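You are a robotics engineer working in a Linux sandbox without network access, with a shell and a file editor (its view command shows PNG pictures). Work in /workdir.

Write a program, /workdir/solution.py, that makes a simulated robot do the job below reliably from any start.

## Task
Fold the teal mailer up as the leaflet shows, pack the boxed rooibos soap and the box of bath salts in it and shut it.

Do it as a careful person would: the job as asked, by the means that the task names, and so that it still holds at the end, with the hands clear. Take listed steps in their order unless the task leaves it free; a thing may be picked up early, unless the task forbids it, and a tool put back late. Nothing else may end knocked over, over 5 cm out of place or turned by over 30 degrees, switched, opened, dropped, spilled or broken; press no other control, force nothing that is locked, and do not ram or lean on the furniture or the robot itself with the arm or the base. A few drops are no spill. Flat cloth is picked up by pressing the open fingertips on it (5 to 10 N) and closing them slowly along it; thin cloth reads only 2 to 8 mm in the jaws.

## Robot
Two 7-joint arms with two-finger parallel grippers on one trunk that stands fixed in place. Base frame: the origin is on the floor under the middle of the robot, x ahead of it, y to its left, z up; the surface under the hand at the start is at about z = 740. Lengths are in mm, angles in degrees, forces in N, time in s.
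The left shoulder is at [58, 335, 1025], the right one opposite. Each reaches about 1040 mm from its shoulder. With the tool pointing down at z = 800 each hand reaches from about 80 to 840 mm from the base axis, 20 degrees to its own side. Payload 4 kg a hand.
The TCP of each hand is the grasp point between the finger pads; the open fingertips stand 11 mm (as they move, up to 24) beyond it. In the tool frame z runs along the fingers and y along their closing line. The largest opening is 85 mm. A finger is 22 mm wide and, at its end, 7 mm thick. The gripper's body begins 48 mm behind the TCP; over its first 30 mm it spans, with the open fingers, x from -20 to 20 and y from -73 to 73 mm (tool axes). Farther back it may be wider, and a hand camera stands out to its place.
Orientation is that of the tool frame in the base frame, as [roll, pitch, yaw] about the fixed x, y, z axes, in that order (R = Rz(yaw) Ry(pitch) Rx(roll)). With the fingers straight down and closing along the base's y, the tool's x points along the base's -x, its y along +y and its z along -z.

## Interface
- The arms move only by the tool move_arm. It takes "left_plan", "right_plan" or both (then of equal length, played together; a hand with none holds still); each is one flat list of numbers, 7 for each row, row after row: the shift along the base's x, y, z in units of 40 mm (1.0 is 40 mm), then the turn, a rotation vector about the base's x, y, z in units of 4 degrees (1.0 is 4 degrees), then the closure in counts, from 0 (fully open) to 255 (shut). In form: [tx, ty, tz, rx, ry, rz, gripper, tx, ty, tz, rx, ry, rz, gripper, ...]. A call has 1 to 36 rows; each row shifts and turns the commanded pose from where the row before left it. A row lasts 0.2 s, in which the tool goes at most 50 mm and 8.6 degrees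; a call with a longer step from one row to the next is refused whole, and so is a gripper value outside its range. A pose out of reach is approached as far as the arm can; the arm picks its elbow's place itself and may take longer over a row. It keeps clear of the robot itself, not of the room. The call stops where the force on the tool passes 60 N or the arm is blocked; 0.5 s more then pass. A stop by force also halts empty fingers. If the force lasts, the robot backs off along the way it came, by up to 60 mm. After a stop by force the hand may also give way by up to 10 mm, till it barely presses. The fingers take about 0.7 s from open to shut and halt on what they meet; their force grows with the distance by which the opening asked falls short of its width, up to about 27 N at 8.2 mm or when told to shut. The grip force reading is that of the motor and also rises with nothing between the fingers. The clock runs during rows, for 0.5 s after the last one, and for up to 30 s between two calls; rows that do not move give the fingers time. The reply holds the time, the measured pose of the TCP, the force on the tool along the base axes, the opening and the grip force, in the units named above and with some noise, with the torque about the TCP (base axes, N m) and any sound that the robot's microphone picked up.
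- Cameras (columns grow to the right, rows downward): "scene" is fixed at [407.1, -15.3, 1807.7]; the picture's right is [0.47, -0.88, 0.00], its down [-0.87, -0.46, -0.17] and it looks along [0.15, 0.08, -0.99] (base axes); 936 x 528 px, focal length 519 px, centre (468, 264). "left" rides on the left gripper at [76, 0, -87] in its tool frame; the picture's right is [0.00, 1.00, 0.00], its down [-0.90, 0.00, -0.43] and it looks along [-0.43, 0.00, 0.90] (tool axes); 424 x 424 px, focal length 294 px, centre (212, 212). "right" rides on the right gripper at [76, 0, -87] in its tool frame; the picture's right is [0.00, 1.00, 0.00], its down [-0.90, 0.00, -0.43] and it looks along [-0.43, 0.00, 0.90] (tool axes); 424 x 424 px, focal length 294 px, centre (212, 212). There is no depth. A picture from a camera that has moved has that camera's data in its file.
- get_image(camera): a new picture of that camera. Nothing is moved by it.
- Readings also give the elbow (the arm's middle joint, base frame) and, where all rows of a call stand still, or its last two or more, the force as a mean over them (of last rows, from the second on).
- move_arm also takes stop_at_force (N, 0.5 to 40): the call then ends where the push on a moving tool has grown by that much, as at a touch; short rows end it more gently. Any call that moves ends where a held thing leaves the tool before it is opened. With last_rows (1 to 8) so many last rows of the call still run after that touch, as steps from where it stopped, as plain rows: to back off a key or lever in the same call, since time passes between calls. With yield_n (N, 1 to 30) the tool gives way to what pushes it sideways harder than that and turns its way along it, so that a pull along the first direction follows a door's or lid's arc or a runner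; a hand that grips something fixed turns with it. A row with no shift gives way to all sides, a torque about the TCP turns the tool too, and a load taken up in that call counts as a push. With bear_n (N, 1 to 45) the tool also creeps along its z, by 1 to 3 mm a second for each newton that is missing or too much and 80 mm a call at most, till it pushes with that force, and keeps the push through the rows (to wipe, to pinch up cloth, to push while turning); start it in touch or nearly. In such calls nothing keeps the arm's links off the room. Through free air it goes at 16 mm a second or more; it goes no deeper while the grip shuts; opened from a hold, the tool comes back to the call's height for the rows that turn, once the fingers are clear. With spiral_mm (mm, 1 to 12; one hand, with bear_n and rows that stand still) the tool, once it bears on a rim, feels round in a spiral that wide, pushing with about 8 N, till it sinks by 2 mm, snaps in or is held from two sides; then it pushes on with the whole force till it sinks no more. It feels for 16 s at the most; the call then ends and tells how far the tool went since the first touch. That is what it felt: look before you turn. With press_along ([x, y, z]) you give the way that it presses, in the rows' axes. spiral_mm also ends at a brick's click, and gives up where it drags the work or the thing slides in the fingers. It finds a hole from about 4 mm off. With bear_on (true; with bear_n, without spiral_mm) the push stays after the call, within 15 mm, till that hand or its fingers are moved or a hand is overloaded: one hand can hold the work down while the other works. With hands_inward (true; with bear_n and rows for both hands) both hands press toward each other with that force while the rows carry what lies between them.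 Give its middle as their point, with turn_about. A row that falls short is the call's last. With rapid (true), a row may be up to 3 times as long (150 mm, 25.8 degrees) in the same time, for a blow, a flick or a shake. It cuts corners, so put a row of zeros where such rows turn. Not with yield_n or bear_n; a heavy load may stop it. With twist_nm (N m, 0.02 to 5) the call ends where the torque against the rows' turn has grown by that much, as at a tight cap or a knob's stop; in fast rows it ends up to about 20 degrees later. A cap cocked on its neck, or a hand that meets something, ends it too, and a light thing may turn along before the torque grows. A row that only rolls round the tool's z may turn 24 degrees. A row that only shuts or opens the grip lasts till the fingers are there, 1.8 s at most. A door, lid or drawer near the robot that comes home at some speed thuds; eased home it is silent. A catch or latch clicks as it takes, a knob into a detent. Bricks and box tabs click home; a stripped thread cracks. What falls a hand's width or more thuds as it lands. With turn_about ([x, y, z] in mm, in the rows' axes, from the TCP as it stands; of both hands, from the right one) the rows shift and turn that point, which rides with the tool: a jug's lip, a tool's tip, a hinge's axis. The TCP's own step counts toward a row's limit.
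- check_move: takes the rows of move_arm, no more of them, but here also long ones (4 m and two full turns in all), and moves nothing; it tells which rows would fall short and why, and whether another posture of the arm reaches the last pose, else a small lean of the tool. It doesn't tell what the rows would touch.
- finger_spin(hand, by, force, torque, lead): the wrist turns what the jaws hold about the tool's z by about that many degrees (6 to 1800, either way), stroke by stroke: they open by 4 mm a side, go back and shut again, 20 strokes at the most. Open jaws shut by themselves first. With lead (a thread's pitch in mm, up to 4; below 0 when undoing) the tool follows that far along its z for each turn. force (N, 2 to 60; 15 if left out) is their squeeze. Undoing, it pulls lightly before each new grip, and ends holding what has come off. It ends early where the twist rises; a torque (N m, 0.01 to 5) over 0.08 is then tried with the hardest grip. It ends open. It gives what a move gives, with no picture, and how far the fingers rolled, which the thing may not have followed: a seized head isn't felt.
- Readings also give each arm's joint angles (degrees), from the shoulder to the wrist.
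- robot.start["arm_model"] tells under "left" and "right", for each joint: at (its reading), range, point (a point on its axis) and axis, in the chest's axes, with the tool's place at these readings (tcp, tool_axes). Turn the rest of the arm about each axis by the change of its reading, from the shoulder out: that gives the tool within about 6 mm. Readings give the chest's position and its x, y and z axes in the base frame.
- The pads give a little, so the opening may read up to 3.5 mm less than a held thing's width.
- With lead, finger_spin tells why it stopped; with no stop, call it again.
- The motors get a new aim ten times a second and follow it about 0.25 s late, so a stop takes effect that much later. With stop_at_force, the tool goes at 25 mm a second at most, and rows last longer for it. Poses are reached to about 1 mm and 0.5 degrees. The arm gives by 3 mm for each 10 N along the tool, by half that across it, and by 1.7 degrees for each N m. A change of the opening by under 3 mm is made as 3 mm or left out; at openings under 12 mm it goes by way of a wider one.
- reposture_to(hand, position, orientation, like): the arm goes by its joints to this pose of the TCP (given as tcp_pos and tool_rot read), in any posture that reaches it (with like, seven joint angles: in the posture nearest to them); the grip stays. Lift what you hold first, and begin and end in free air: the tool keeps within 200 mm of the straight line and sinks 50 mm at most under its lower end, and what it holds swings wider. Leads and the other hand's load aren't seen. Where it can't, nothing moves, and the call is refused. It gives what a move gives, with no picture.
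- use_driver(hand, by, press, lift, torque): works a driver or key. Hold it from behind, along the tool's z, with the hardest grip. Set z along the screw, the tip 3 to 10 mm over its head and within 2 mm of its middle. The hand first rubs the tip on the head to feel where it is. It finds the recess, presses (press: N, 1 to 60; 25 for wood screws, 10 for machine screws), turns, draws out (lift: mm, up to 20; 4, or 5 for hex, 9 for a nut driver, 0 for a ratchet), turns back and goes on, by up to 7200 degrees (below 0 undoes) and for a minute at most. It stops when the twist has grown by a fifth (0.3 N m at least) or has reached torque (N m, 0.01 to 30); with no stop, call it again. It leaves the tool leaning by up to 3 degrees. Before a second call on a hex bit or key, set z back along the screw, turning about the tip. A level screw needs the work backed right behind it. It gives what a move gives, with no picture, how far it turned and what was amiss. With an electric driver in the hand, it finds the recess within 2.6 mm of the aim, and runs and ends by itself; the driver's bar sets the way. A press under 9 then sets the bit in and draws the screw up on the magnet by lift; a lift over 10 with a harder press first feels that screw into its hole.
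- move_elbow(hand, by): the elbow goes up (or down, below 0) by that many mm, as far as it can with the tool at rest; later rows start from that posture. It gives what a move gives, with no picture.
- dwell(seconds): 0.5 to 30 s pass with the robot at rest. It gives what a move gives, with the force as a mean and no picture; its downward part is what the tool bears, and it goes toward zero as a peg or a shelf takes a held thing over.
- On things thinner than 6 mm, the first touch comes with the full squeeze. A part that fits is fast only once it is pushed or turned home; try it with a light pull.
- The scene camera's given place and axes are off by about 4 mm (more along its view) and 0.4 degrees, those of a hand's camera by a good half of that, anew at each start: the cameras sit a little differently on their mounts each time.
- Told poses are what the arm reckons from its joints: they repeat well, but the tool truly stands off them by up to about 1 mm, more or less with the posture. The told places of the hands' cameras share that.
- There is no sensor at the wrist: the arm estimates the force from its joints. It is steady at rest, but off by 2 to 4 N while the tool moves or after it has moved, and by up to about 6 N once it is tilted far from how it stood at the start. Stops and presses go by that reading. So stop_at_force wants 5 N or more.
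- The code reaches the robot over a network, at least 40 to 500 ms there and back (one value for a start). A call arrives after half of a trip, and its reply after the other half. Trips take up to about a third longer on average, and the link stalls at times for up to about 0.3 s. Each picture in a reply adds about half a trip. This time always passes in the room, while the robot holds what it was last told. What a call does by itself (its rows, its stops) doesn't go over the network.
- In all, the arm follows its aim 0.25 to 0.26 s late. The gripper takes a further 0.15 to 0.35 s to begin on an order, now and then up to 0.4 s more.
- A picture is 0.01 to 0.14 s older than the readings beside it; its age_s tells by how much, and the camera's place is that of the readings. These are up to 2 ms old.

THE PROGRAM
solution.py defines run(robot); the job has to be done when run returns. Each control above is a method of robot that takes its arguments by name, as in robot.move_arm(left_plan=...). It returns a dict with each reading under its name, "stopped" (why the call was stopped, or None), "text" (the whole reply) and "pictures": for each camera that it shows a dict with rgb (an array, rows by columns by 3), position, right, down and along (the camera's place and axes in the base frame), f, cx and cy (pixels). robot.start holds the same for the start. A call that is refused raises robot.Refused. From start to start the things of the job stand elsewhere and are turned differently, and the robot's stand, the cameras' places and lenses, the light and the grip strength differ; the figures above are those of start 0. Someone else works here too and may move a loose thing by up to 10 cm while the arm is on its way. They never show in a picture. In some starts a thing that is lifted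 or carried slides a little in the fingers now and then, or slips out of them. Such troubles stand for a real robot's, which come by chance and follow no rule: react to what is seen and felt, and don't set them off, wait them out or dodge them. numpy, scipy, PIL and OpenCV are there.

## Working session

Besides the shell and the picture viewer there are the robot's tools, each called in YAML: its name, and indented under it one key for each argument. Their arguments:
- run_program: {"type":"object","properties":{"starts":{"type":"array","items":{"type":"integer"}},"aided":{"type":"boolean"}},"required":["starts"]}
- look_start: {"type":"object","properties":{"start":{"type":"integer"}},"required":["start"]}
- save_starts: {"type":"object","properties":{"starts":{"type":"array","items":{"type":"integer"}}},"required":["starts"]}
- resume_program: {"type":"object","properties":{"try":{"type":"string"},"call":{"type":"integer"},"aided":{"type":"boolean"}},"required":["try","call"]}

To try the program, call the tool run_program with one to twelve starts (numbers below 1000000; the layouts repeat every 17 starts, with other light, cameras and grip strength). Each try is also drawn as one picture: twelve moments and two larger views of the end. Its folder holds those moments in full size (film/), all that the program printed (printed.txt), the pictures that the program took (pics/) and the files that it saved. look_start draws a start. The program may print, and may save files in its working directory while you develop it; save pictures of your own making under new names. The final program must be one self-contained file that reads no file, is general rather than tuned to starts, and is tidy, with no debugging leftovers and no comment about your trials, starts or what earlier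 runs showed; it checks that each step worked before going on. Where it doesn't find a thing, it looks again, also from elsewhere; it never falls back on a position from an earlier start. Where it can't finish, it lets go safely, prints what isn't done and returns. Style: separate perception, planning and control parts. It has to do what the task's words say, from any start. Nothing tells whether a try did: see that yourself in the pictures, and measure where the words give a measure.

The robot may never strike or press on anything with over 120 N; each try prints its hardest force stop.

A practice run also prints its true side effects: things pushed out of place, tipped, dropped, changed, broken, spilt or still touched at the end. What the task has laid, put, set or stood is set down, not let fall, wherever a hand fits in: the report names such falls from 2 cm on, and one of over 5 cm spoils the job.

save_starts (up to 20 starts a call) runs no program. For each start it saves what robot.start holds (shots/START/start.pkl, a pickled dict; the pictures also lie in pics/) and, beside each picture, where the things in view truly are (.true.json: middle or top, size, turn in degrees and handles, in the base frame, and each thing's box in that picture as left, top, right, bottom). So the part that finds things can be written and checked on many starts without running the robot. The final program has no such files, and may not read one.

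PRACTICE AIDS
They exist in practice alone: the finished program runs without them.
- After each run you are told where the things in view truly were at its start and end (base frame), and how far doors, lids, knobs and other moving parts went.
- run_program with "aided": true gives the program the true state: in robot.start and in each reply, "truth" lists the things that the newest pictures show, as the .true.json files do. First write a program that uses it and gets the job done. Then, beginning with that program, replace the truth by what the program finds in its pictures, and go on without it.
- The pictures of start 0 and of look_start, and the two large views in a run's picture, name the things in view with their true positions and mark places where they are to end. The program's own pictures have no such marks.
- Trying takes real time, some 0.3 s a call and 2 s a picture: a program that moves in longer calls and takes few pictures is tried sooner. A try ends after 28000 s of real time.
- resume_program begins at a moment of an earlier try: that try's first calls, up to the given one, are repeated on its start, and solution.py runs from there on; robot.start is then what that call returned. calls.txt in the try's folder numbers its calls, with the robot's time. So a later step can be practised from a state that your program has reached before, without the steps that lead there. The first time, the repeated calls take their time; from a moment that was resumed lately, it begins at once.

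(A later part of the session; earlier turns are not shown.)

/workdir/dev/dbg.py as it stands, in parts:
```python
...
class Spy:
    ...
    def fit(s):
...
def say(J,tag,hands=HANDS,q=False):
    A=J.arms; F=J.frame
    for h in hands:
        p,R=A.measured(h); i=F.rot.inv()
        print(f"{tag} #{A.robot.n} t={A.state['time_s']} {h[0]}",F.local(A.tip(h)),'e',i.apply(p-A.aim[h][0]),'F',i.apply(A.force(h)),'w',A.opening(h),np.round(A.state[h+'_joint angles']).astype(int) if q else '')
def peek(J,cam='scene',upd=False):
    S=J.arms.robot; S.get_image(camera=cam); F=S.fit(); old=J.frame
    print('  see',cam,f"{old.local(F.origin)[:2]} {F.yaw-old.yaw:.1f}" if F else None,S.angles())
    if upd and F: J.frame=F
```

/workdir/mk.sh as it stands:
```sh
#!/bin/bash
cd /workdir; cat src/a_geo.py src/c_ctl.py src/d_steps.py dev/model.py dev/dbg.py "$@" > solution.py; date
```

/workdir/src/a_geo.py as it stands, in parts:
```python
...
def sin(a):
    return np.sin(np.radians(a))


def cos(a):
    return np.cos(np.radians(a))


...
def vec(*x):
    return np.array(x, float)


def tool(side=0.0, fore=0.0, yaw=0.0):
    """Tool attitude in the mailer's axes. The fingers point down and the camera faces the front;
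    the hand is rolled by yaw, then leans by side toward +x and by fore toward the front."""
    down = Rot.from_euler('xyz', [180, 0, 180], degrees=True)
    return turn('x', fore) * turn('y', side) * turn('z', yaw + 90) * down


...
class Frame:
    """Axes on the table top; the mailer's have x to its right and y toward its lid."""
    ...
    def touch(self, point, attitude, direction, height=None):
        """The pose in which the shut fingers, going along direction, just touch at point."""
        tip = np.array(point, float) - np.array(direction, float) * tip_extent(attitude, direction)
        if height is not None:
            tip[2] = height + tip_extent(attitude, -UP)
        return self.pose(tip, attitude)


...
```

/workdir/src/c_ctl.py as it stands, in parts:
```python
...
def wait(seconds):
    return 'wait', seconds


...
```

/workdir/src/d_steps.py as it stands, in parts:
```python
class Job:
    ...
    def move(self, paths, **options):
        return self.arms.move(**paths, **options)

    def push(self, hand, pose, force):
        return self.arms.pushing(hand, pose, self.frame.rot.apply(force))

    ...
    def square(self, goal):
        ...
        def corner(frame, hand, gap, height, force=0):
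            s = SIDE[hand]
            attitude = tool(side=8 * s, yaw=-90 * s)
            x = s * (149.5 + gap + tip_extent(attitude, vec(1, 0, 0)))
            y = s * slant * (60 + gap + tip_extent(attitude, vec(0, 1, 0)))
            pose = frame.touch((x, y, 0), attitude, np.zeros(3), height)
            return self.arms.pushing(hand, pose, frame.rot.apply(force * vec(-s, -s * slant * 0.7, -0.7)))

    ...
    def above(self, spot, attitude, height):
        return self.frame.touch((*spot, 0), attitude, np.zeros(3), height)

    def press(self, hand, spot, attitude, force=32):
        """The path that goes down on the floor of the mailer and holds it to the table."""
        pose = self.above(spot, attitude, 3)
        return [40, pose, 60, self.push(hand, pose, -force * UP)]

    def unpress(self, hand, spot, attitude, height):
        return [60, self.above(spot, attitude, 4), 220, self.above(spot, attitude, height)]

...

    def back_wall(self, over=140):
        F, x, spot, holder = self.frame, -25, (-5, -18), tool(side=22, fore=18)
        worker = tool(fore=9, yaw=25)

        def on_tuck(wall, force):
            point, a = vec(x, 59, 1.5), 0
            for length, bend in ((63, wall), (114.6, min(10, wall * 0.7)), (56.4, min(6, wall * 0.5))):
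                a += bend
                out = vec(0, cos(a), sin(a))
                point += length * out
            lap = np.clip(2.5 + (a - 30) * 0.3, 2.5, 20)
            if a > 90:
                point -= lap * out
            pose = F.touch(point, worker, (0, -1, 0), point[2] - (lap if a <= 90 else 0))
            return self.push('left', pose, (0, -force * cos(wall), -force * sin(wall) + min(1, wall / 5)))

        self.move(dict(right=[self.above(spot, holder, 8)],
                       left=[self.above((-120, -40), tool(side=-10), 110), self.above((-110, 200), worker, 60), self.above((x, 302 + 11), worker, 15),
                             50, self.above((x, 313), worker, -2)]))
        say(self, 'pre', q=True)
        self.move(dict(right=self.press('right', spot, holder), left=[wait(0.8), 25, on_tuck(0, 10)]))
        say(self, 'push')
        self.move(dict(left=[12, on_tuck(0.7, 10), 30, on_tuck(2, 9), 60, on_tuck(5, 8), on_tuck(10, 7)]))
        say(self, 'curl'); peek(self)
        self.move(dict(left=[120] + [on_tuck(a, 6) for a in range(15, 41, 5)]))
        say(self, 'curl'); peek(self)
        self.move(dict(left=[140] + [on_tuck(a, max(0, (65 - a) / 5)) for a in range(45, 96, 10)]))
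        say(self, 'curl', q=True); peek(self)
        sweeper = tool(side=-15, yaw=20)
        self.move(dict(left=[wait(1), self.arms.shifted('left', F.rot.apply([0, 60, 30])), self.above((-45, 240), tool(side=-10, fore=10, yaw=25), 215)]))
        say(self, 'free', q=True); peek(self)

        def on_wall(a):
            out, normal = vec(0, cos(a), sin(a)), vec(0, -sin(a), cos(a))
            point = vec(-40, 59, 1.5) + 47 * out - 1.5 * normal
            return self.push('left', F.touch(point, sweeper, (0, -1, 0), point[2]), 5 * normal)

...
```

View /workdir/runs/016_start0/film.png

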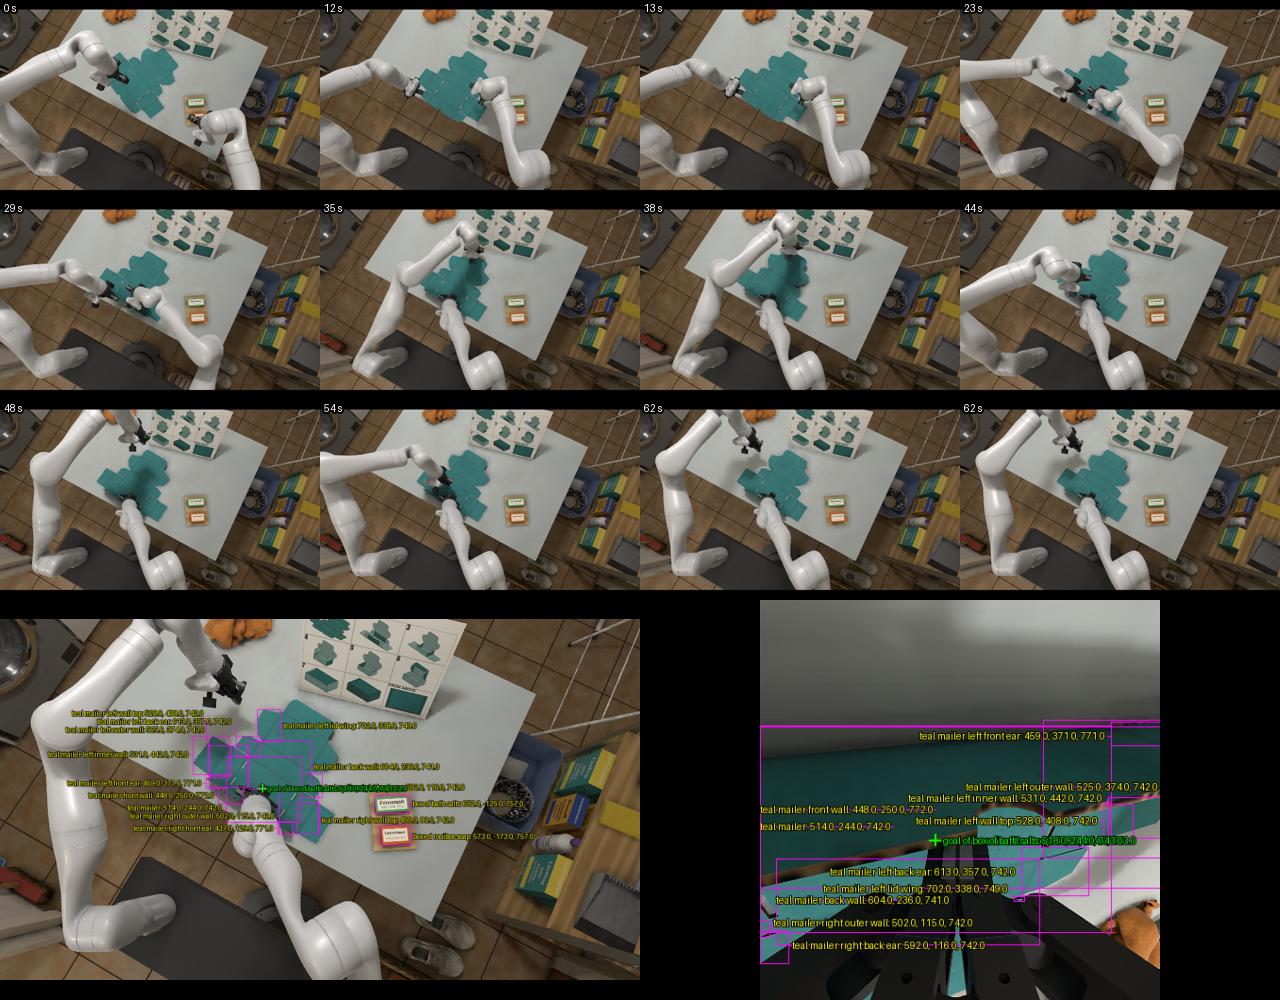

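```bash
cd /workdir; sed -n 9,13p runs/016_start0/calls.txt | cut -c1-150; python3 - <<'E'
s=open('src/d_steps.py').read()
s=s.replace("attitude = tool(side=8 * s, yaw=-90 * s)","attitude = tool(yaw=-90 * s)")
s=s.replace("def on_tuck(wall, force):","def on_tuck(wall, lid, force):")
s=s.replace("((63, wall), (114.6, min(10, wall * 0.7)), (56.4, min(6, wall * 0.5)))","((63, wall), (114.6, lid), (56.4, min(8, lid * 0.4)))")
s=s.replace("(0, -force * cos(wall), -force * sin(wall) + min(1, wall / 5)))","(0, -force, min(1, lid / 5) - force * sin(min(wall, 25))))")
s=s.replace("on_tuck(0, 10)]","on_tuck(0, 0, 10)]")
s=s.replace("[12, on_tuck(0.7, 10), 30, on_tuck(2, 9), 60, on_tuck(5, 8), on_tuck(10, 7)]","[12, on_tuck(0, 1, 10), 30, on_tuck(0, 3, 9), 60, on_tuck(1, 8, 8), on_tuck(2, 16, 6), on_tuck(4, 24, 5), on_tuck(7, 31, 4)]")
s=s.replace("[120] + [on_tuck(a, 6) for a in range(15, 41, 5)]","[100] + [on_tuck(a, 35, 3) for a in range(13, 41, 9)]")
s=s.replace("[140] + [on_tuck(a, max(0, (65 - a) / 5)) for a in range(45, 96, 10)]","[120] + [on_tuck(a, 35, 2) for a in range(50, 71, 10)]")
open('src/d_steps.py','w').write(s)
E
cat > dev/e8.py <<'E'
FAKE=None
def run(robot):
    S=Spy(robot); J=Job(S); J.frame=Frame(*FAKE[:2],-90) if FAKE else S.fit()
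    J.back_wall()
E
./mk.sh dev/e8.py
```

```text
9 23.4 s get_image
10 29.3 s move_arm
11 29.5 s get_image
12 33.3 s move_arm
13 35.4 s move_arm
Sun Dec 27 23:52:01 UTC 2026
```

resume_program:
  try: "016_start0"
  call: 11
  aided: true

```text
start 0: the program ran to its end; ended at 62 s after 16 calls; force stops 0; side effects: none; picture: runs/017_start0/film.png
truly, at the start (base frame, mm): teal mailer middle [577.0, 259.0, 741.0], turned -113.0 degrees; boxed rooibos soap middle [573.0, -173.0, 757.0], turned -58.0 degrees; teal mailer inside top [581.0, 257.0, 743.0], turned -113.0 degrees; box of bath salts middle [652.0, -125.0, 757.0], turned -58.0 degrees; teal mailer front wall middle [494.0, 295.0, 741.0], turned to 0.0 degrees (shut 90.0, open 0.0); toiletries board middle [612.0, -149.0, 744.0], turned -58.0 degrees; teal mailer left front ear middle [544.0, 405.0, 741.0], turned to -0.0 degrees (shut 90.0, open 0.0); teal mailer right front ear middle [447.0, 183.0, 741.0], turned to -0.0 degrees (shut 90.0, open 0.0); teal mailer left outer wall middle [629.0, 378.0, 741.0], turned to -0.0 degrees (shut 90.0, open 0.0); teal mailer right outer wall middle [525.0, 139.0, 741.0], turned to -0.0 degrees (shut 90.0, open 0.0); teal mailer back wall middle [660.0, 222.0, 741.0], turned to -0.0 degrees (shut 90.0, open 0.0); teal mailer left wall top middle [643.0, 410.0, 741.0], turned to 0.0 degrees (shut 90.0, open 0.0); teal mailer right wall top middle [512.0, 107.0, 741.0], turned to 0.0 degrees (shut 90.0, open 0.0); teal mailer left back ear middle [707.0, 334.0, 741.0], turned to 0.0 degrees (shut 90.0, open 0.0); teal mailer right back ear middle [611.0, 112.0, 741.0], turned to 0.0 degrees (shut 90.0, open 0.0); teal mailer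 left inner wall middle [657.0, 441.0, 741.0], turned to 0.0 degrees (shut 90.0, open 0.0)
truly, at the end (base frame, mm): teal mailer middle [514.0, 244.0, 742.0], turned -95.0 degrees; boxed rooibos soap middle [573.0, -173.0, 757.0], turned -58.0 degrees; teal mailer inside top [518.0, 244.0, 743.0], turned -95.0 degrees; box of bath salts middle [652.0, -125.0, 757.0], turned -58.0 degrees; teal mailer front wall middle [448.0, 250.0, 772.0], turned to 77.6 degrees (shut 90.0, open 0.0); teal mailer back wall middle [604.0, 236.0, 742.0], turned to -0.0 degrees (shut 90.0, open 0.0); teal mailer left lid wing middle [701.0, 338.0, 756.0], turned to 0.0 degrees (shut 90.0, open 0.0); teal mailer right front ear middle [437.0, 129.0, 771.0], turned to -0.9 degrees (shut 90.0, open 0.0); teal mailer left front ear middle [459.0, 371.0, 771.0], turned to -0.9 degrees (shut 90.0, open 0.0); teal mailer right outer wall middle [502.0, 115.0, 742.0], turned to 0.0 degrees (shut 90.0, open 0.0); teal mailer left outer wall middle [525.0, 374.0, 742.0], turned to 0.0 degrees (shut 90.0, open 0.0); teal mailer left back ear middle [613.0, 357.0, 742.0], turned to 0.2 degrees (shut 90.0, open 0.0); teal mailer right wall top middle [499.0, 80.0, 742.0], turned to 0.2 degrees (shut 90.0, open 0.0); teal mailer right back ear middle [592.0, 115.0, 742.0], turned to 0.1 degrees (shut 90.0, open 0.0); teal mailer left wall top middle [529.0, 408.0, 742.0], turned to -0.0 degrees (shut 90.0, open 0.0); teal mailer left inner wall middle [532.0, 442.0, 742.0], turned to -0.0 degrees (shut 90.0, open 0.0)
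truly, parts that move: teal mailer front wall turns from 90 (shut) to 0 (open) degrees: 0 at the start, -0.1 to 136.7 on the way, 77.6 at the end; teal mailer left front ear turns from 90 (shut) to 0 (open) degrees: -0 at the start, -3.5 to 0.2 on the way, -0.9 at the end; teal mailer right front ear turns from 90 (shut) to 0 (open) degrees: -0 at the start, -3.5 to 0.1 on the way, -0.9 at the end; teal mailer left outer wall turns from 90 (shut) to 0 (open) degrees: -0 at the start, -0 to 0.2 on the way, 0 at the end; teal mailer right outer wall turns from 90 (shut) to 0 (open) degrees: -0 at the start, -0 to 0.2 on the way, 0 at the end; teal mailer back wall turns from 90 (shut) to 0 (open) degrees: -0 at the start, -0 to 4.1 on the way, -0 at the end; teal mailer left wall top turns from 90 (shut) to 0 (open) degrees: 0 at the start, 0 to 0 on the way, -0 at the end; teal mailer right wall top turns from 90 (shut) to 0 (open) degrees: 0 at the start, 0 to 0.2 on the way, 0.2 at the end
pre #1 t=33.4 l [-25.2 313.    1.5] e [-0.3  0.   1.5] F [ 1.8 -2.5  3. ] w 0.0 [  1  80 -40  21  40  75 146]
pre #1 t=33.4 r [ -4.9 -17.9  14.7] e [0.1 0.1 0.8] F [-0.5 -1.5  0.5] w 0.0 [ 45  56 -17  79  45  23  88]
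push #2 t=35.4 l [-25.1 305.1   1.5] e [-0.9  4.7  3. ] F [ 1.2 10.   1.5] w 0.0 
push #2 t=35.4 r [ -4.  -18.5   6. ] e [-7.9  2.5 24.4] F [-0.3 -2.4 27.3] w 0.0 
curl #3 t=39.1 l [-25.4 263.4 117.3] e [-0.8  1.6  2.9] F [-0.7  4.8  3.1] w 0.0 
curl #3 t=39.1 r [ -4.1 -18.9   6.1] e [-8.   2.2 24.4] F [-1.5 -2.6 26.9] w 0.0 
  see scene [-0. -0.] -0.0 bw=4 fw=78 lid=34 tf=8
curl #5 t=41.7 l [-25.  154.6 192.7] e [-0.3 -0.4  1.2] F [-0.7  0.   1. ] w 0.0 
curl #5 t=41.7 r [ -4.1 -18.9   6.1] e [-8.   2.2 24.4] F [-1.5 -2.5 26.9] w 0.0 
  see scene [-0.1 -0. ] 0.0 fw=78 lid=14
curl #7 t=44.6 l [-24.7  48.6 206.5] e [ 0.2  0.3 -0.2] F [-0.4 -0.4  0.8] w 0.0 [-24  33 -50  90  31  62 128]
curl #7 t=44.6 r [ -4.1 -18.9   6.1] e [-8.   2.2 24.4] F [-1.6 -2.6 26.7] w 0.0 [ 47  56 -14  82  47  18  85]
  see scene [-0.1 -0. ] 0.0 fw=78 lid=14
free #9 t=48.4 l [-45.5 239.6 219.3] e [-0.5 -0.3  1.8] F [-0.5 -3.1 -0.2] w 0.0 [-12  58 -48  37  31  83 147]
free #9 t=48.4 r [ -4.1 -18.9   6.1] e [-8.   2.2 24.4] F [-1.4 -2.5 27.3] w 0.0 [ 47  56 -14  82  47  18  85]
  see scene [-0.1 -0. ] 0.0 fw=78 lid=14
90 #11 t=52.2 l [-40.1  70.6  50.5] e [-0.4  0.  -0. ] F [-0.2 -1.5 -1.1] w 0.0 [-30  57 -51  84  31  57 143]
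90 #11 t=52.2 r [ -4.1 -18.9   6.1] e [-8.   2.2 24.4] F [-1.5 -2.5 27. ] w 0.0 [ 47  56 -14  82  47  18  85]
  see scene [-0.1 -0. ] 0.0 fw=78 lid=14
over #13 t=54.4 l [-40.4  34.4  32.4] e [-0.4  0.8 -0.2] F [-0.2 -1.1  1.5] w 0.0 [-33  56 -50  93  33  50 141]
over #13 t=54.4 r [ -4.1 -18.9   6.1] e [-8.   2.2 24.4] F [-1.5 -2.5 27. ] w 0.0 [ 47  56 -14  82  47  18  85]
  see scene [-0.1 -0. ] 0.0 fw=78 lid=14
off #15 t=62.0 l [-189.5  169.3   83.1] e [ 0.4 -0.6  0.4] F [-0.7 -2.5 -0.9] w 0.0 
off #15 t=62.0 r [ -5.  -18.   26.5] e [ 0.  -0.   0.6] F [-1.5 -1.9  1.6] w 0.0 
  see scene [ 0.2 -0.2] 0.1 fw=78
```

```bash
cd /workdir; python3 - <<'E'
s=open('src/d_steps.py').read()
a=s.index("        def on_tuck"); b=s.index("        sweeper = ")
s=s[:a]+'''        def on_tuck(wall, lid, force, lap=2.5):
            point, a = vec(x, 59, 1.5), 0
            for length, bend in ((63, wall), (114.6, lid), (56.4, min(8, lid * 0.4))):
                a += bend
                out = vec(0, cos(a), sin(a))
                point += length * out
            if a > 99:
                point, lap = point - lap * out, 0
            pose = F.touch(point + (0, lap * sin(9), 0), worker, (0, -1, 0), point[2] - lap)
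            return self.push('left', pose, (0, -force, min(1, lid / 5) - force * sin(min(wall, 25))))

        self.move(dict(right=[self.above(spot, holder, 8)],
                       left=[self.above((-120, -40), tool(side=-10), 110), self.above((-110, 200), worker, 60), self.above((x, 302 + 11), worker, 15),
                             50, self.above((x, 313), worker, -2)]))
        self.move(dict(right=self.press('right', spot, holder), left=[wait(0.8), 25, on_tuck(0, 0, 10)]))
        self.move(dict(left=[12, on_tuck(0, 1, 10), 30, on_tuck(0, 3, 9), 60, on_tuck(1, 8, 8), on_tuck(2, 16, 6), on_tuck(4, 24, 5), on_tuck(6, 30, 4), wait(1),
                             120, on_tuck(2, 18, -5), self.above((x, 313), worker, 40), self.above((x, 313), worker, 12)]))
        say(self, 'set'); peek(self)
        self.move(dict(left=[60, on_tuck(1, 14, 5, 32), on_tuck(4, 22, 5, 32), on_tuck(8, 28, 4, 32)]))
        say(self, 'curl'); peek(self)
        for a in (20, 35, 50, 65, 80):
            self.move(dict(left=[100, on_tuck(a - 7, 30, 3, 32), on_tuck(a, 30, 3, 32)]))
            say(self, 'curl%d' % a, ['left']); peek(self)
'''+s[b:]
open('src/d_steps.py','w').write(s)
E
./mk.sh dev/e8.py
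```

```text
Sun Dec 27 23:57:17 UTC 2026
```

resume_program:
  try: "016_start0"
  call: 11
  aided: true

```text
start 0: the program ran to its end; ended at 71 s after 24 calls; force stops 0; side effects: none; picture: runs/018_start0/film.png
truly, at the start (base frame, mm): teal mailer middle [577.0, 259.0, 741.0], turned -113.0 degrees; boxed rooibos soap middle [573.0, -173.0, 757.0], turned -58.0 degrees; teal mailer inside top [581.0, 257.0, 743.0], turned -113.0 degrees; box of bath salts middle [652.0, -125.0, 757.0], turned -58.0 degrees; teal mailer front wall middle [494.0, 295.0, 741.0], turned to 0.0 degrees (shut 90.0, open 0.0); toiletries board middle [612.0, -149.0, 744.0], turned -58.0 degrees; teal mailer left front ear middle [544.0, 405.0, 741.0], turned to -0.0 degrees (shut 90.0, open 0.0); teal mailer right front ear middle [447.0, 183.0, 741.0], turned to -0.0 degrees (shut 90.0, open 0.0); teal mailer left outer wall middle [629.0, 378.0, 741.0], turned to -0.0 degrees (shut 90.0, open 0.0); teal mailer right outer wall middle [525.0, 139.0, 741.0], turned to -0.0 degrees (shut 90.0, open 0.0); teal mailer back wall middle [660.0, 222.0, 741.0], turned to -0.0 degrees (shut 90.0, open 0.0); teal mailer left wall top middle [643.0, 410.0, 741.0], turned to 0.0 degrees (shut 90.0, open 0.0); teal mailer right wall top middle [512.0, 107.0, 741.0], turned to 0.0 degrees (shut 90.0, open 0.0); teal mailer left back ear middle [707.0, 334.0, 741.0], turned to 0.0 degrees (shut 90.0, open 0.0); teal mailer right back ear middle [611.0, 112.0, 741.0], turned to 0.0 degrees (shut 90.0, open 0.0); teal mailer left inner wall middle [657.0, 441.0, 741.0], turned to 0.0 degrees (shut 90.0, open 0.0)
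truly, at the end (base frame, mm): teal mailer middle [513.0, 244.0, 742.0], turned -95.0 degrees; boxed rooibos soap middle [573.0, -173.0, 757.0], turned -58.0 degrees; box of bath salts middle [652.0, -125.0, 757.0], turned -58.0 degrees; teal mailer front wall middle [448.0, 250.0, 772.0], turned to 77.6 degrees (shut 90.0, open 0.0); teal mailer left lid wing middle [699.0, 339.0, 763.0], turned to 0.0 degrees (shut 90.0, open 0.0); teal mailer back wall middle [604.0, 236.0, 742.0], turned to -0.0 degrees (shut 90.0, open 0.0); teal mailer right front ear middle [437.0, 129.0, 771.0], turned to -0.9 degrees (shut 90.0, open 0.0); teal mailer left front ear middle [458.0, 371.0, 771.0], turned to -0.9 degrees (shut 90.0, open 0.0); teal mailer right outer wall middle [502.0, 115.0, 742.0], turned to 0.0 degrees (shut 90.0, open 0.0); teal mailer left outer wall middle [525.0, 374.0, 742.0], turned to 0.0 degrees (shut 90.0, open 0.0); teal mailer left back ear middle [613.0, 357.0, 742.0], turned to 0.2 degrees (shut 90.0, open 0.0); teal mailer right wall top middle [499.0, 80.0, 742.0], turned to 0.2 degrees (shut 90.0, open 0.0); teal mailer right back ear middle [592.0, 116.0, 742.0], turned to 0.1 degrees (shut 90.0, open 0.0); teal mailer left wall top middle [528.0, 408.0, 742.0], turned to -0.0 degrees (shut 90.0, open 0.0); teal mailer left inner wall middle [531.0, 443.0, 742.0], turned to -0.0 degrees (shut 90.0, open 0.0); teal mailer lid middle [688.0, 229.0, 763.0], turned to 21.5 degrees (shut 90.0, open 0.0)
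truly, parts that move: teal mailer front wall turns from 90 (shut) to 0 (open) degrees: 0 at the start, 0 to 77.6 on the way, 77.6 at the end; teal mailer left front ear turns from 90 (shut) to 0 (open) degrees: -0 at the start, -0.9 to -0 on the way, -0.9 at the end; teal mailer right front ear turns from 90 (shut) to 0 (open) degrees: -0 at the start, -0.9 to -0 on the way, -0.9 at the end; teal mailer left outer wall turns from 90 (shut) to 0 (open) degrees: -0 at the start, -0 to -0 on the way, 0 at the end; teal mailer right outer wall turns from 90 (shut) to 0 (open) degrees: -0 at the start, -0 to -0 on the way, 0 at the end; teal mailer back wall turns from 90 (shut) to 0 (open) degrees: -0 at the start, -0 to 5.1 on the way, -0 at the end; teal mailer left wall top turns from 90 (shut) to 0 (open) degrees: 0 at the start, 0 to 0 on the way, -0 at the end; teal mailer right wall top turns from 90 (shut) to 0 (open) degrees: 0 at the start, 0 to 0.2 on the way, 0.2 at the end
set #3 t=41.6 l [-25.4 312.5  14.7] e [-0.5 -0.5  0.7] F [-0.5  0.2  1.1] w 0.0 
set #3 t=41.6 r [ -4.1 -19.    6.1] e [-7.9  2.1 24.4] F [-1.7 -2.6 26.7] w 0.0 
  see scene [ 0.  -0.4] 0.2 fw=78 lid=7
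curl #5 t=44.3 l [-25.4 275.9  93.8] e [-0.8  5.1  7.5] F [ 2.6 10.8  3.9] w 0.0 
curl #5 t=44.3 r [ -4.1 -19.1   6. ] e [-7.9  2.  24.4] F [-1.6 -2.9 26.6] w 0.0 
  see scene [-0.2 -0.6] 0.2 fw=78 lid=31 tf=9
curl20 #7 t=46.0 l [-25.2 240.2 132.9] e [-0.5  2.1  4.8] F [0.4 4.1 2.1] w 0.0 
  see scene [-0.2 -0.6] 0.2 fw=78 lid=49 tf=9
curl35 #9 t=47.7 l [-25.1 190.8 165.7] e [-0.4 -0.8  1. ] F [-1.1 -0.4  0.3] w 0.0 
  see scene [-0.1 -0.6] 0.2 bw=5 fw=78 lid=64 tf=6
curl50 #11 t=49.3 l [-25.3 136.4 187.8] e [-0.5 -1.  -0.5] F [-0.7 -1.7 -0.3] w 0.0 
  see scene [-0.2 -0.6] 0.2 fw=78 lid=27
curl65 #13 t=51.8 l [-24.8  80.9 197. ] e [ 0.  -0.2 -0.9] F [ 0.1 -0.7 -0.2] w 0.0 
  see scene [-0.2 -0.6] 0.2 fw=78 lid=27
curl80 #15 t=53.5 l [-25.   30.2 194.1] e [-0.1 -0.1 -0.1] F [-0.4 -1.1  0.1] w 0.0 
  see scene [-0.2 -0.6] 0.2 fw=78 lid=27
free #17 t=57.4 l [-45.4 239.2 217.5] e [-0.5 -0.7 -0. ] F [ 0.4 -2.1 -0.8] w 0.0 [-12  58 -48  37  31  84 147]
free #17 t=57.4 r [ -4.1 -19.2   6. ] e [-7.9  1.9 24.4] F [-1.5 -2.9 26.8] w 0.0 [ 47  56 -14  82  47  18  85]
  see scene [-0.2 -0.6] 0.2 fw=78
90 #19 t=61.2 l [-39.4  70.6  49.6] e [ 0.3 -0.1 -0.9] F [-1.1 -1.7  0.5] w 0.0 [-30  58 -51  84  32  56 142]
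90 #19 t=61.2 r [ -4.1 -19.1   6. ] e [-7.9  2.  24.4] F [-1.4 -2.9 26.9] w 0.0 [ 47  56 -14  82  47  18  85]
  see scene [-0.2 -0.6] 0.2 fw=78 lid=21
over #21 t=63.5 l [-40.1  33.4  31.6] e [-0.1 -0.3 -1. ] F [-0.3 -0.8 -0.7] w 0.0 [-33  56 -50  93  33  50 141]
over #21 t=63.5 r [ -4.1 -19.1   6. ] e [-7.9  2.  24.4] F [-1.4 -2.8 26.9] w 0.0 [ 47  56 -14  82  47  18  85]
  see scene [-0.2 -0.6] 0.2 fw=78 lid=21
off #23 t=71.1 l [-190.2  169.7   81.5] e [-0.3 -0.2 -1.2] F [-0. -4.  1.] w 0.0 
off #23 t=71.1 r [ -4.8 -18.1  26.3] e [ 0.3 -0.1  0.4] F [ 0.8 -0.4 -0.4] w 0.0 
  see scene [ 0.1 -0.5] 0.2 fw=78
```

```bash
cd /workdir; python3 - <<'E'
s=open('src/d_steps.py').read()
a=s.index("    def back_wall")
s=s[:a]+'''    def back_wall(self, over=141):
        F, x, spot, holder = self.frame, -30, (-5, -18), tool(side=24, fore=16)
        worker = tool(fore=9, yaw=25)

        def on_tuck(lid, force, lap):
            bend = lid + min(9, lid * 0.4)
            out = vec(0, cos(bend), sin(bend))
            point = vec(x, 122 + 114.6 * cos(lid), 1.5 + 114.6 * sin(lid)) + 56.4 * out
            point -= lap * (out if bend > 99 else vec(0, -sin(9), 1))
            pose = F.touch(point, worker, (0, -1, 0), max(0, point[2]))
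            return self.push('left', pose, (0, -force, min(1, lid / 5) - 1))

        behind = (x, 313)
        self.move(dict(right=[self.above(spot, holder, 8)],
                       left=[self.above((-120, -40), tool(side=-10), 110), self.above((-110, 200), worker, 60), self.above(behind, worker, 15),
                             50, self.above(behind, worker, -2)]))
        self.move(dict(right=self.press('right', spot, holder), left=[wait(0.8), 25, on_tuck(0, 10, 2.5)]))
        say(self, 'push')
        self.move(dict(left=[12, on_tuck(1, 10, 2.5), 30, on_tuck(3, 9, 2.5), 70] + [on_tuck(a, 9 - a / 7, 2.5) for a in range(9, 40, 6)]
                       + [150, on_tuck(20, -8, 2.5), self.above(behind, worker, 35), self.above(behind, worker, 3)]))
        say(self, 'set'); peek(self)
        self.move(dict(left=[70] + [on_tuck(a, 6 - a / 10, 18) for a in range(8, 49, 8)] + [130]
                       + [on_tuck(a, 0, min(32, a - 38)) for a in range(58, 100, 10)] + [wait(0.6)]))
        say(self, 'lid up'); peek(self)

        def by_tuck(wall, lid, opening=0):
            point = vec(-50, 59 + 63 * cos(wall), 1.5 + 63 * sin(wall)) + 140 * vec(0, cos(lid), sin(lid))
            return F.pose(point, tool(fore=lid - 90, yaw=90), opening)

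        self.move(dict(left=[self.above((x, 170), worker, 205), F.pose((-50, 232, 200), tool(fore=5, yaw=90), 85)]))
        say(self, 'open'); peek(self)
        self.move(dict(left=[F.pose((-50, 232, 105), tool(fore=5, yaw=90), 85), 150, F.pose((-50, 170, 130), tool(yaw=90), 85),
                             by_tuck(0, 90, 60), by_tuck(0, 90), wait(1)]))
        say(self, 'pinch', q=True); peek(self)
        self.move(dict(left=[60] + [by_tuck(a, max(90, a + 35)) for a in range(15, 76, 15)] + [wait(1)]))
        say(self, 'pulled', q=True); peek(self)
        sweeper = tool(side=-15, yaw=180)
        self.move(dict(left=[100, by_tuck(55, 90), by_tuck(55, 90, 50), wait(0.6), 220, F.pose((-50, 105, 265), tool(yaw=90), 50),
                             F.pose((-50, 225, 255), tool(side=-10, fore=5, yaw=180))]))
        say(self, 'free', q=True); peek(self)

        def on_wall(a):
            out, normal = vec(0, cos(a), sin(a)), vec(0, -sin(a), cos(a))
            point = vec(-40, 59, 1.5) + 47 * out - 1.5 * normal
            return self.push('left', F.touch(point, sweeper, (0, -1, 0), point[2]), 5 * normal)

        self.move(dict(left=[self.above((-40, 225), tool(side=-15, fore=3, yaw=180), 25), 120, self.above((-40, 125), sweeper, 25)]))
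        say(self, 'mid', q=True); peek(self)
        self.move(dict(left=[80, on_wall(70), on_wall(90)]))
        say(self, '90', q=True); peek(self)
        self.move(dict(left=[60] + [on_wall(a) for a in range(100, 131, 10)] + [30, on_wall(over)]))
        say(self, 'over', q=True); peek(self)
        self.move(dict(left=[wait(3.4), 100, on_wall(120), on_wall(95), self.above((-40, 170), sweeper, 50), 220, self.above((-210, 190), sweeper, 80)],
                       right=[wait(5.2)] + self.unpress('right', spot, holder, 20)))
        say(self, 'off'); peek(self, upd=True); peek(self, 'right'); peek(self, 'left')
'''
open('src/d_steps.py','w').write(s)
E
./mk.sh dev/e8.py; python3 dev/fake.py 0 510 230; python3 dev/fake.py 0 430 200
```

```text
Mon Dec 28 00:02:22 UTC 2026
time 46.4
time 46.599999999999994
```

resume_program:
  try: "016_start0"
  call: 11
  aided: true

```text
start 0: the program ran to its end; ended at 77 s after 24 calls; force stops 1, the hardest at 60 N; side effects: none; picture: runs/019_start0/film.png
truly, at the start (base frame, mm): teal mailer middle [577.0, 259.0, 741.0], turned -113.0 degrees; boxed rooibos soap middle [573.0, -173.0, 757.0], turned -58.0 degrees; teal mailer inside top [581.0, 257.0, 743.0], turned -113.0 degrees; box of bath salts middle [652.0, -125.0, 757.0], turned -58.0 degrees; teal mailer front wall middle [494.0, 295.0, 741.0], turned to 0.0 degrees (shut 90.0, open 0.0); toiletries board middle [612.0, -149.0, 744.0], turned -58.0 degrees; teal mailer left front ear middle [544.0, 405.0, 741.0], turned to -0.0 degrees (shut 90.0, open 0.0); teal mailer right front ear middle [447.0, 183.0, 741.0], turned to -0.0 degrees (shut 90.0, open 0.0); teal mailer left outer wall middle [629.0, 378.0, 741.0],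 turned to -0.0 degrees (shut 90.0, open 0.0); teal mailer right outer wall middle [525.0, 139.0, 741.0], turned to -0.0 degrees (shut 90.0, open 0.0); teal mailer back wall middle [660.0, 222.0, 741.0], turned to -0.0 degrees (shut 90.0, open 0.0); teal mailer left wall top middle [643.0, 410.0, 741.0], turned to 0.0 degrees (shut 90.0, open 0.0); teal mailer right wall top middle [512.0, 107.0, 741.0], turned to 0.0 degrees (shut 90.0, open 0.0); teal mailer left back ear middle [707.0, 334.0, 741.0], turned to 0.0 degrees (shut 90.0, open 0.0); teal mailer right back ear middle [611.0, 112.0, 741.0], turned to 0.0 degrees (shut 90.0, open 0.0); teal mailer left inner wall middle [657.0, 441.0, 741.0], turned to 0.0 degrees (shut 90.0, open 0.0)
truly, at the end (base frame, mm): teal mailer middle [432.0, 227.0, 741.0], turned -76.0 degrees; boxed rooibos soap middle [573.0, -173.0, 757.0], turned -58.0 degrees; teal mailer inside top [436.0, 228.0, 743.0], turned -76.0 degrees; box of bath salts middle [652.0, -125.0, 757.0], turned -58.0 degrees; teal mailer back wall middle [519.0, 248.0, 749.0], turned to 13.0 degrees (shut 90.0, open 0.0); teal mailer lid middle [573.0, 261.0, 807.0], turned to 51.0 degrees (shut 90.0, open 0.0); teal mailer tuck flap middle [595.0, 267.0, 887.0], turned to 31.7 degrees (shut 90.0, open 0.0); teal mailer left lid wing middle [547.0, 368.0, 808.0], turned to 0.0 degrees (shut 90.0, open 0.0); teal mailer left back ear middle [489.0, 365.0, 749.0], turned to 0.5 degrees (shut 90.0, open 0.0); teal mailer front wall middle [367.0, 211.0, 772.0], turned to 76.4 degrees (shut 90.0, open 0.0); teal mailer right lid wing middle [600.0, 154.0, 808.0], turned to 0.0 degrees (shut 90.0, open 0.0); teal mailer right back ear middle [546.0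, 130.0, 748.0], turned to 0.3 degrees (shut 90.0, open 0.0); teal mailer left outer wall middle [401.0, 353.0, 742.0], turned to 0.1 degrees (shut 90.0, open 0.0); teal mailer right outer wall middle [463.0, 100.0, 742.0], turned to 0.3 degrees (shut 90.0, open 0.0); teal mailer left front ear middle [338.0, 328.0, 771.0], turned to -0.9 degrees (shut 90.0, open 0.0); teal mailer left wall top middle [392.0, 387.0, 742.0], turned to -0.0 degrees (shut 90.0, open 0.0)
truly, parts that move: teal mailer front wall turns from 90 (shut) to 0 (open) degrees: 0 at the start, 0 to 77.6 on the way, 76.4 at the end; teal mailer left front ear turns from 90 (shut) to 0 (open) degrees: -0 at the start, -0.9 to -0 on the way, -0.9 at the end; teal mailer right front ear turns from 90 (shut) to 0 (open) degrees: -0 at the start, -0.9 to -0 on the way, -0.9 at the end; teal mailer left outer wall turns from 90 (shut) to 0 (open) degrees: -0 at the start, -0 to 0.2 on the way, 0.1 at the end; teal mailer right outer wall turns from 90 (shut) to 0 (open) degrees: -0 at the start, -0 to 0.6 on the way, 0.3 at the end; teal mailer back wall turns from 90 (shut) to 0 (open) degrees: -0 at the start, -0 to 46.4 on the way, 13 at the end; teal mailer left wall top turns from 90 (shut) to 0 (open) degrees: 0 at the start, 0 to 0 on the way, -0 at the end; teal mailer right wall top turns from 90 (shut) to 0 (open) degrees: 0 at the start, 0 to 0.2 on the way, 0.1 at the end
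2 bw=6 fw=78 lid=94
open #7 t=48.9 l [-50.2 231.4 199.6] e [-0.2 -0.6 -0.4] F [ 0.5 -2.2  1.1] w 85.1 
open #7 t=48.9 r [ -4.  -19.4   5.8] e [-8.   1.7 24.5] F [-1.5 -3.  26.6] w 0.0 
  see scene [ 0.1 -0.9] 0.1 fw=78 lid=44
pinch #9 t=52.6 l [-50.4 123.7 145.5] e [-0.5  1.4  4.2] F [0.4 0.7 5.6] w 5.9 [-12  47 -34  67  25  72  74]
pinch #9 t=52.6 r [ -4.  -19.4   5.8] e [-8.   1.7 24.5] F [-1.7 -2.9 26.4] w 0.0 [ 44  56 -16  82  46  15  87]
  see scene [ 0.1 -0.9] 0.1 fw=78 lid=70 tf=63
pulled #11 t=57.3 l [-50.1  27.2 194.3] e [-0.2 -0.4  0.5] F [-0.8  1.5 -2. ] w 3.5 [-26  20 -39 108  23  37  70]
pulled #11 t=57.3 r [ -4.  -19.4   5.8] e [-8.   1.7 24.5] F [-1.6 -3.  26.6] w 0.0 [ 44  56 -16  82  46  15  87]
  see scene [ 0.1 -0.7] 0.2 bw=46 fw=78 lid=65 tf=16
free #13 t=62.5 l [-50.4 224.4 254.2] e [-0.4 -0.7 -0.8] F [ 0.  -1.1  1.4] w 0.0 [ -4  57 -19  21   6  97   1]
free #13 t=62.5 r [ -4.  -19.3   5.8] e [-8.   1.8 24.5] F [-1.8 -2.8 26.4] w 0.0 [ 44  56 -16  82  46  15  87]
  see scene [ 0.2 -0.7] 0.2 bw=18 fw=78 lid=46 tf=28
mid #15 t=65.5 l [-41.5 126.9  28.6] e [-1.4  1.8  1.8] F [-1.4  2.3  3.3] w 0.0 [-14  56 -23  72   5  55   3]
mid #15 t=65.5 r [ -4.  -19.4   5.8] e [-8.   1.7 24.5] F [-1.7 -2.7 26.2] w 0.0 [ 44  56 -16  82  46  15  87]
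  see scene [ 0.1 -0.7] 0.2 bw=7 fw=78 lid=100 tf=43
  TXT ['stops so far: 1, the hardest at 60 N', 'stopped in row 4 (right hand): the force on the tool passed its limit at 60 N (the readings are from after the stop); the commanded pose is now the measured one']
90 #17 t=67.0 l [-43.2 110.4  45.1] e [0. 0. 0.] F [-0.8 -0.8  1.9] w 0.0 [-16  52 -25  78   6  53   2]
90 #17 t=67.0 r [ -4.2 -20.4   7.2] e [-8.2  0.7 25.9] F [ 1.4 -1.1  1.9] w 0.0 [ 44  56 -16  83  46  15  87]
  see scene [  0.2 -11.8] 4.2 bw=16 fw=77 lid=90 tf=33
  TXT ['stops so far: 1, the hardest at 60 N']
over #19 t=69.9 l [-40.9  33.1  32.1] e [-1.1  1.8  1.3] F [-0.2  2.2  5.2] w 0.0 [-20  47 -26  94   5  44   3]
over #19 t=69.9 r [ -4.4 -21.4   6.8] e [-8.5 -0.2 25.5] F [-0.9 -2.8  4.8] w 0.0 [ 44  56 -16  83  46  15  87]
  see scene [ 24.9 -80.3] 18.9 bw=8 fw=76 lid=95 tf=29
  TXT ['stops so far: 1, the hardest at 60 N']
off #21 t=76.8 l [-210.3  190.3   80.7] e [-0.5  0.4 -1.2] F [-0.1  0.1  1.9] w 0.0 
off #21 t=76.8 r [-13.  -16.7  50.3] e [-7.3  1.  24.2] F [-1.5 -0.9  0.2] w 0.0 
  see scene [ 24.9 -80.4] 19.0 bw=13 fw=76 lid=51 tf=32
  see right [0. 0.] 0.0 bw=13 fw=76 lid=51 tf=32
  see left [0. 0.] 0.0 bw=13 fw=76 lid=51 tf=32
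```

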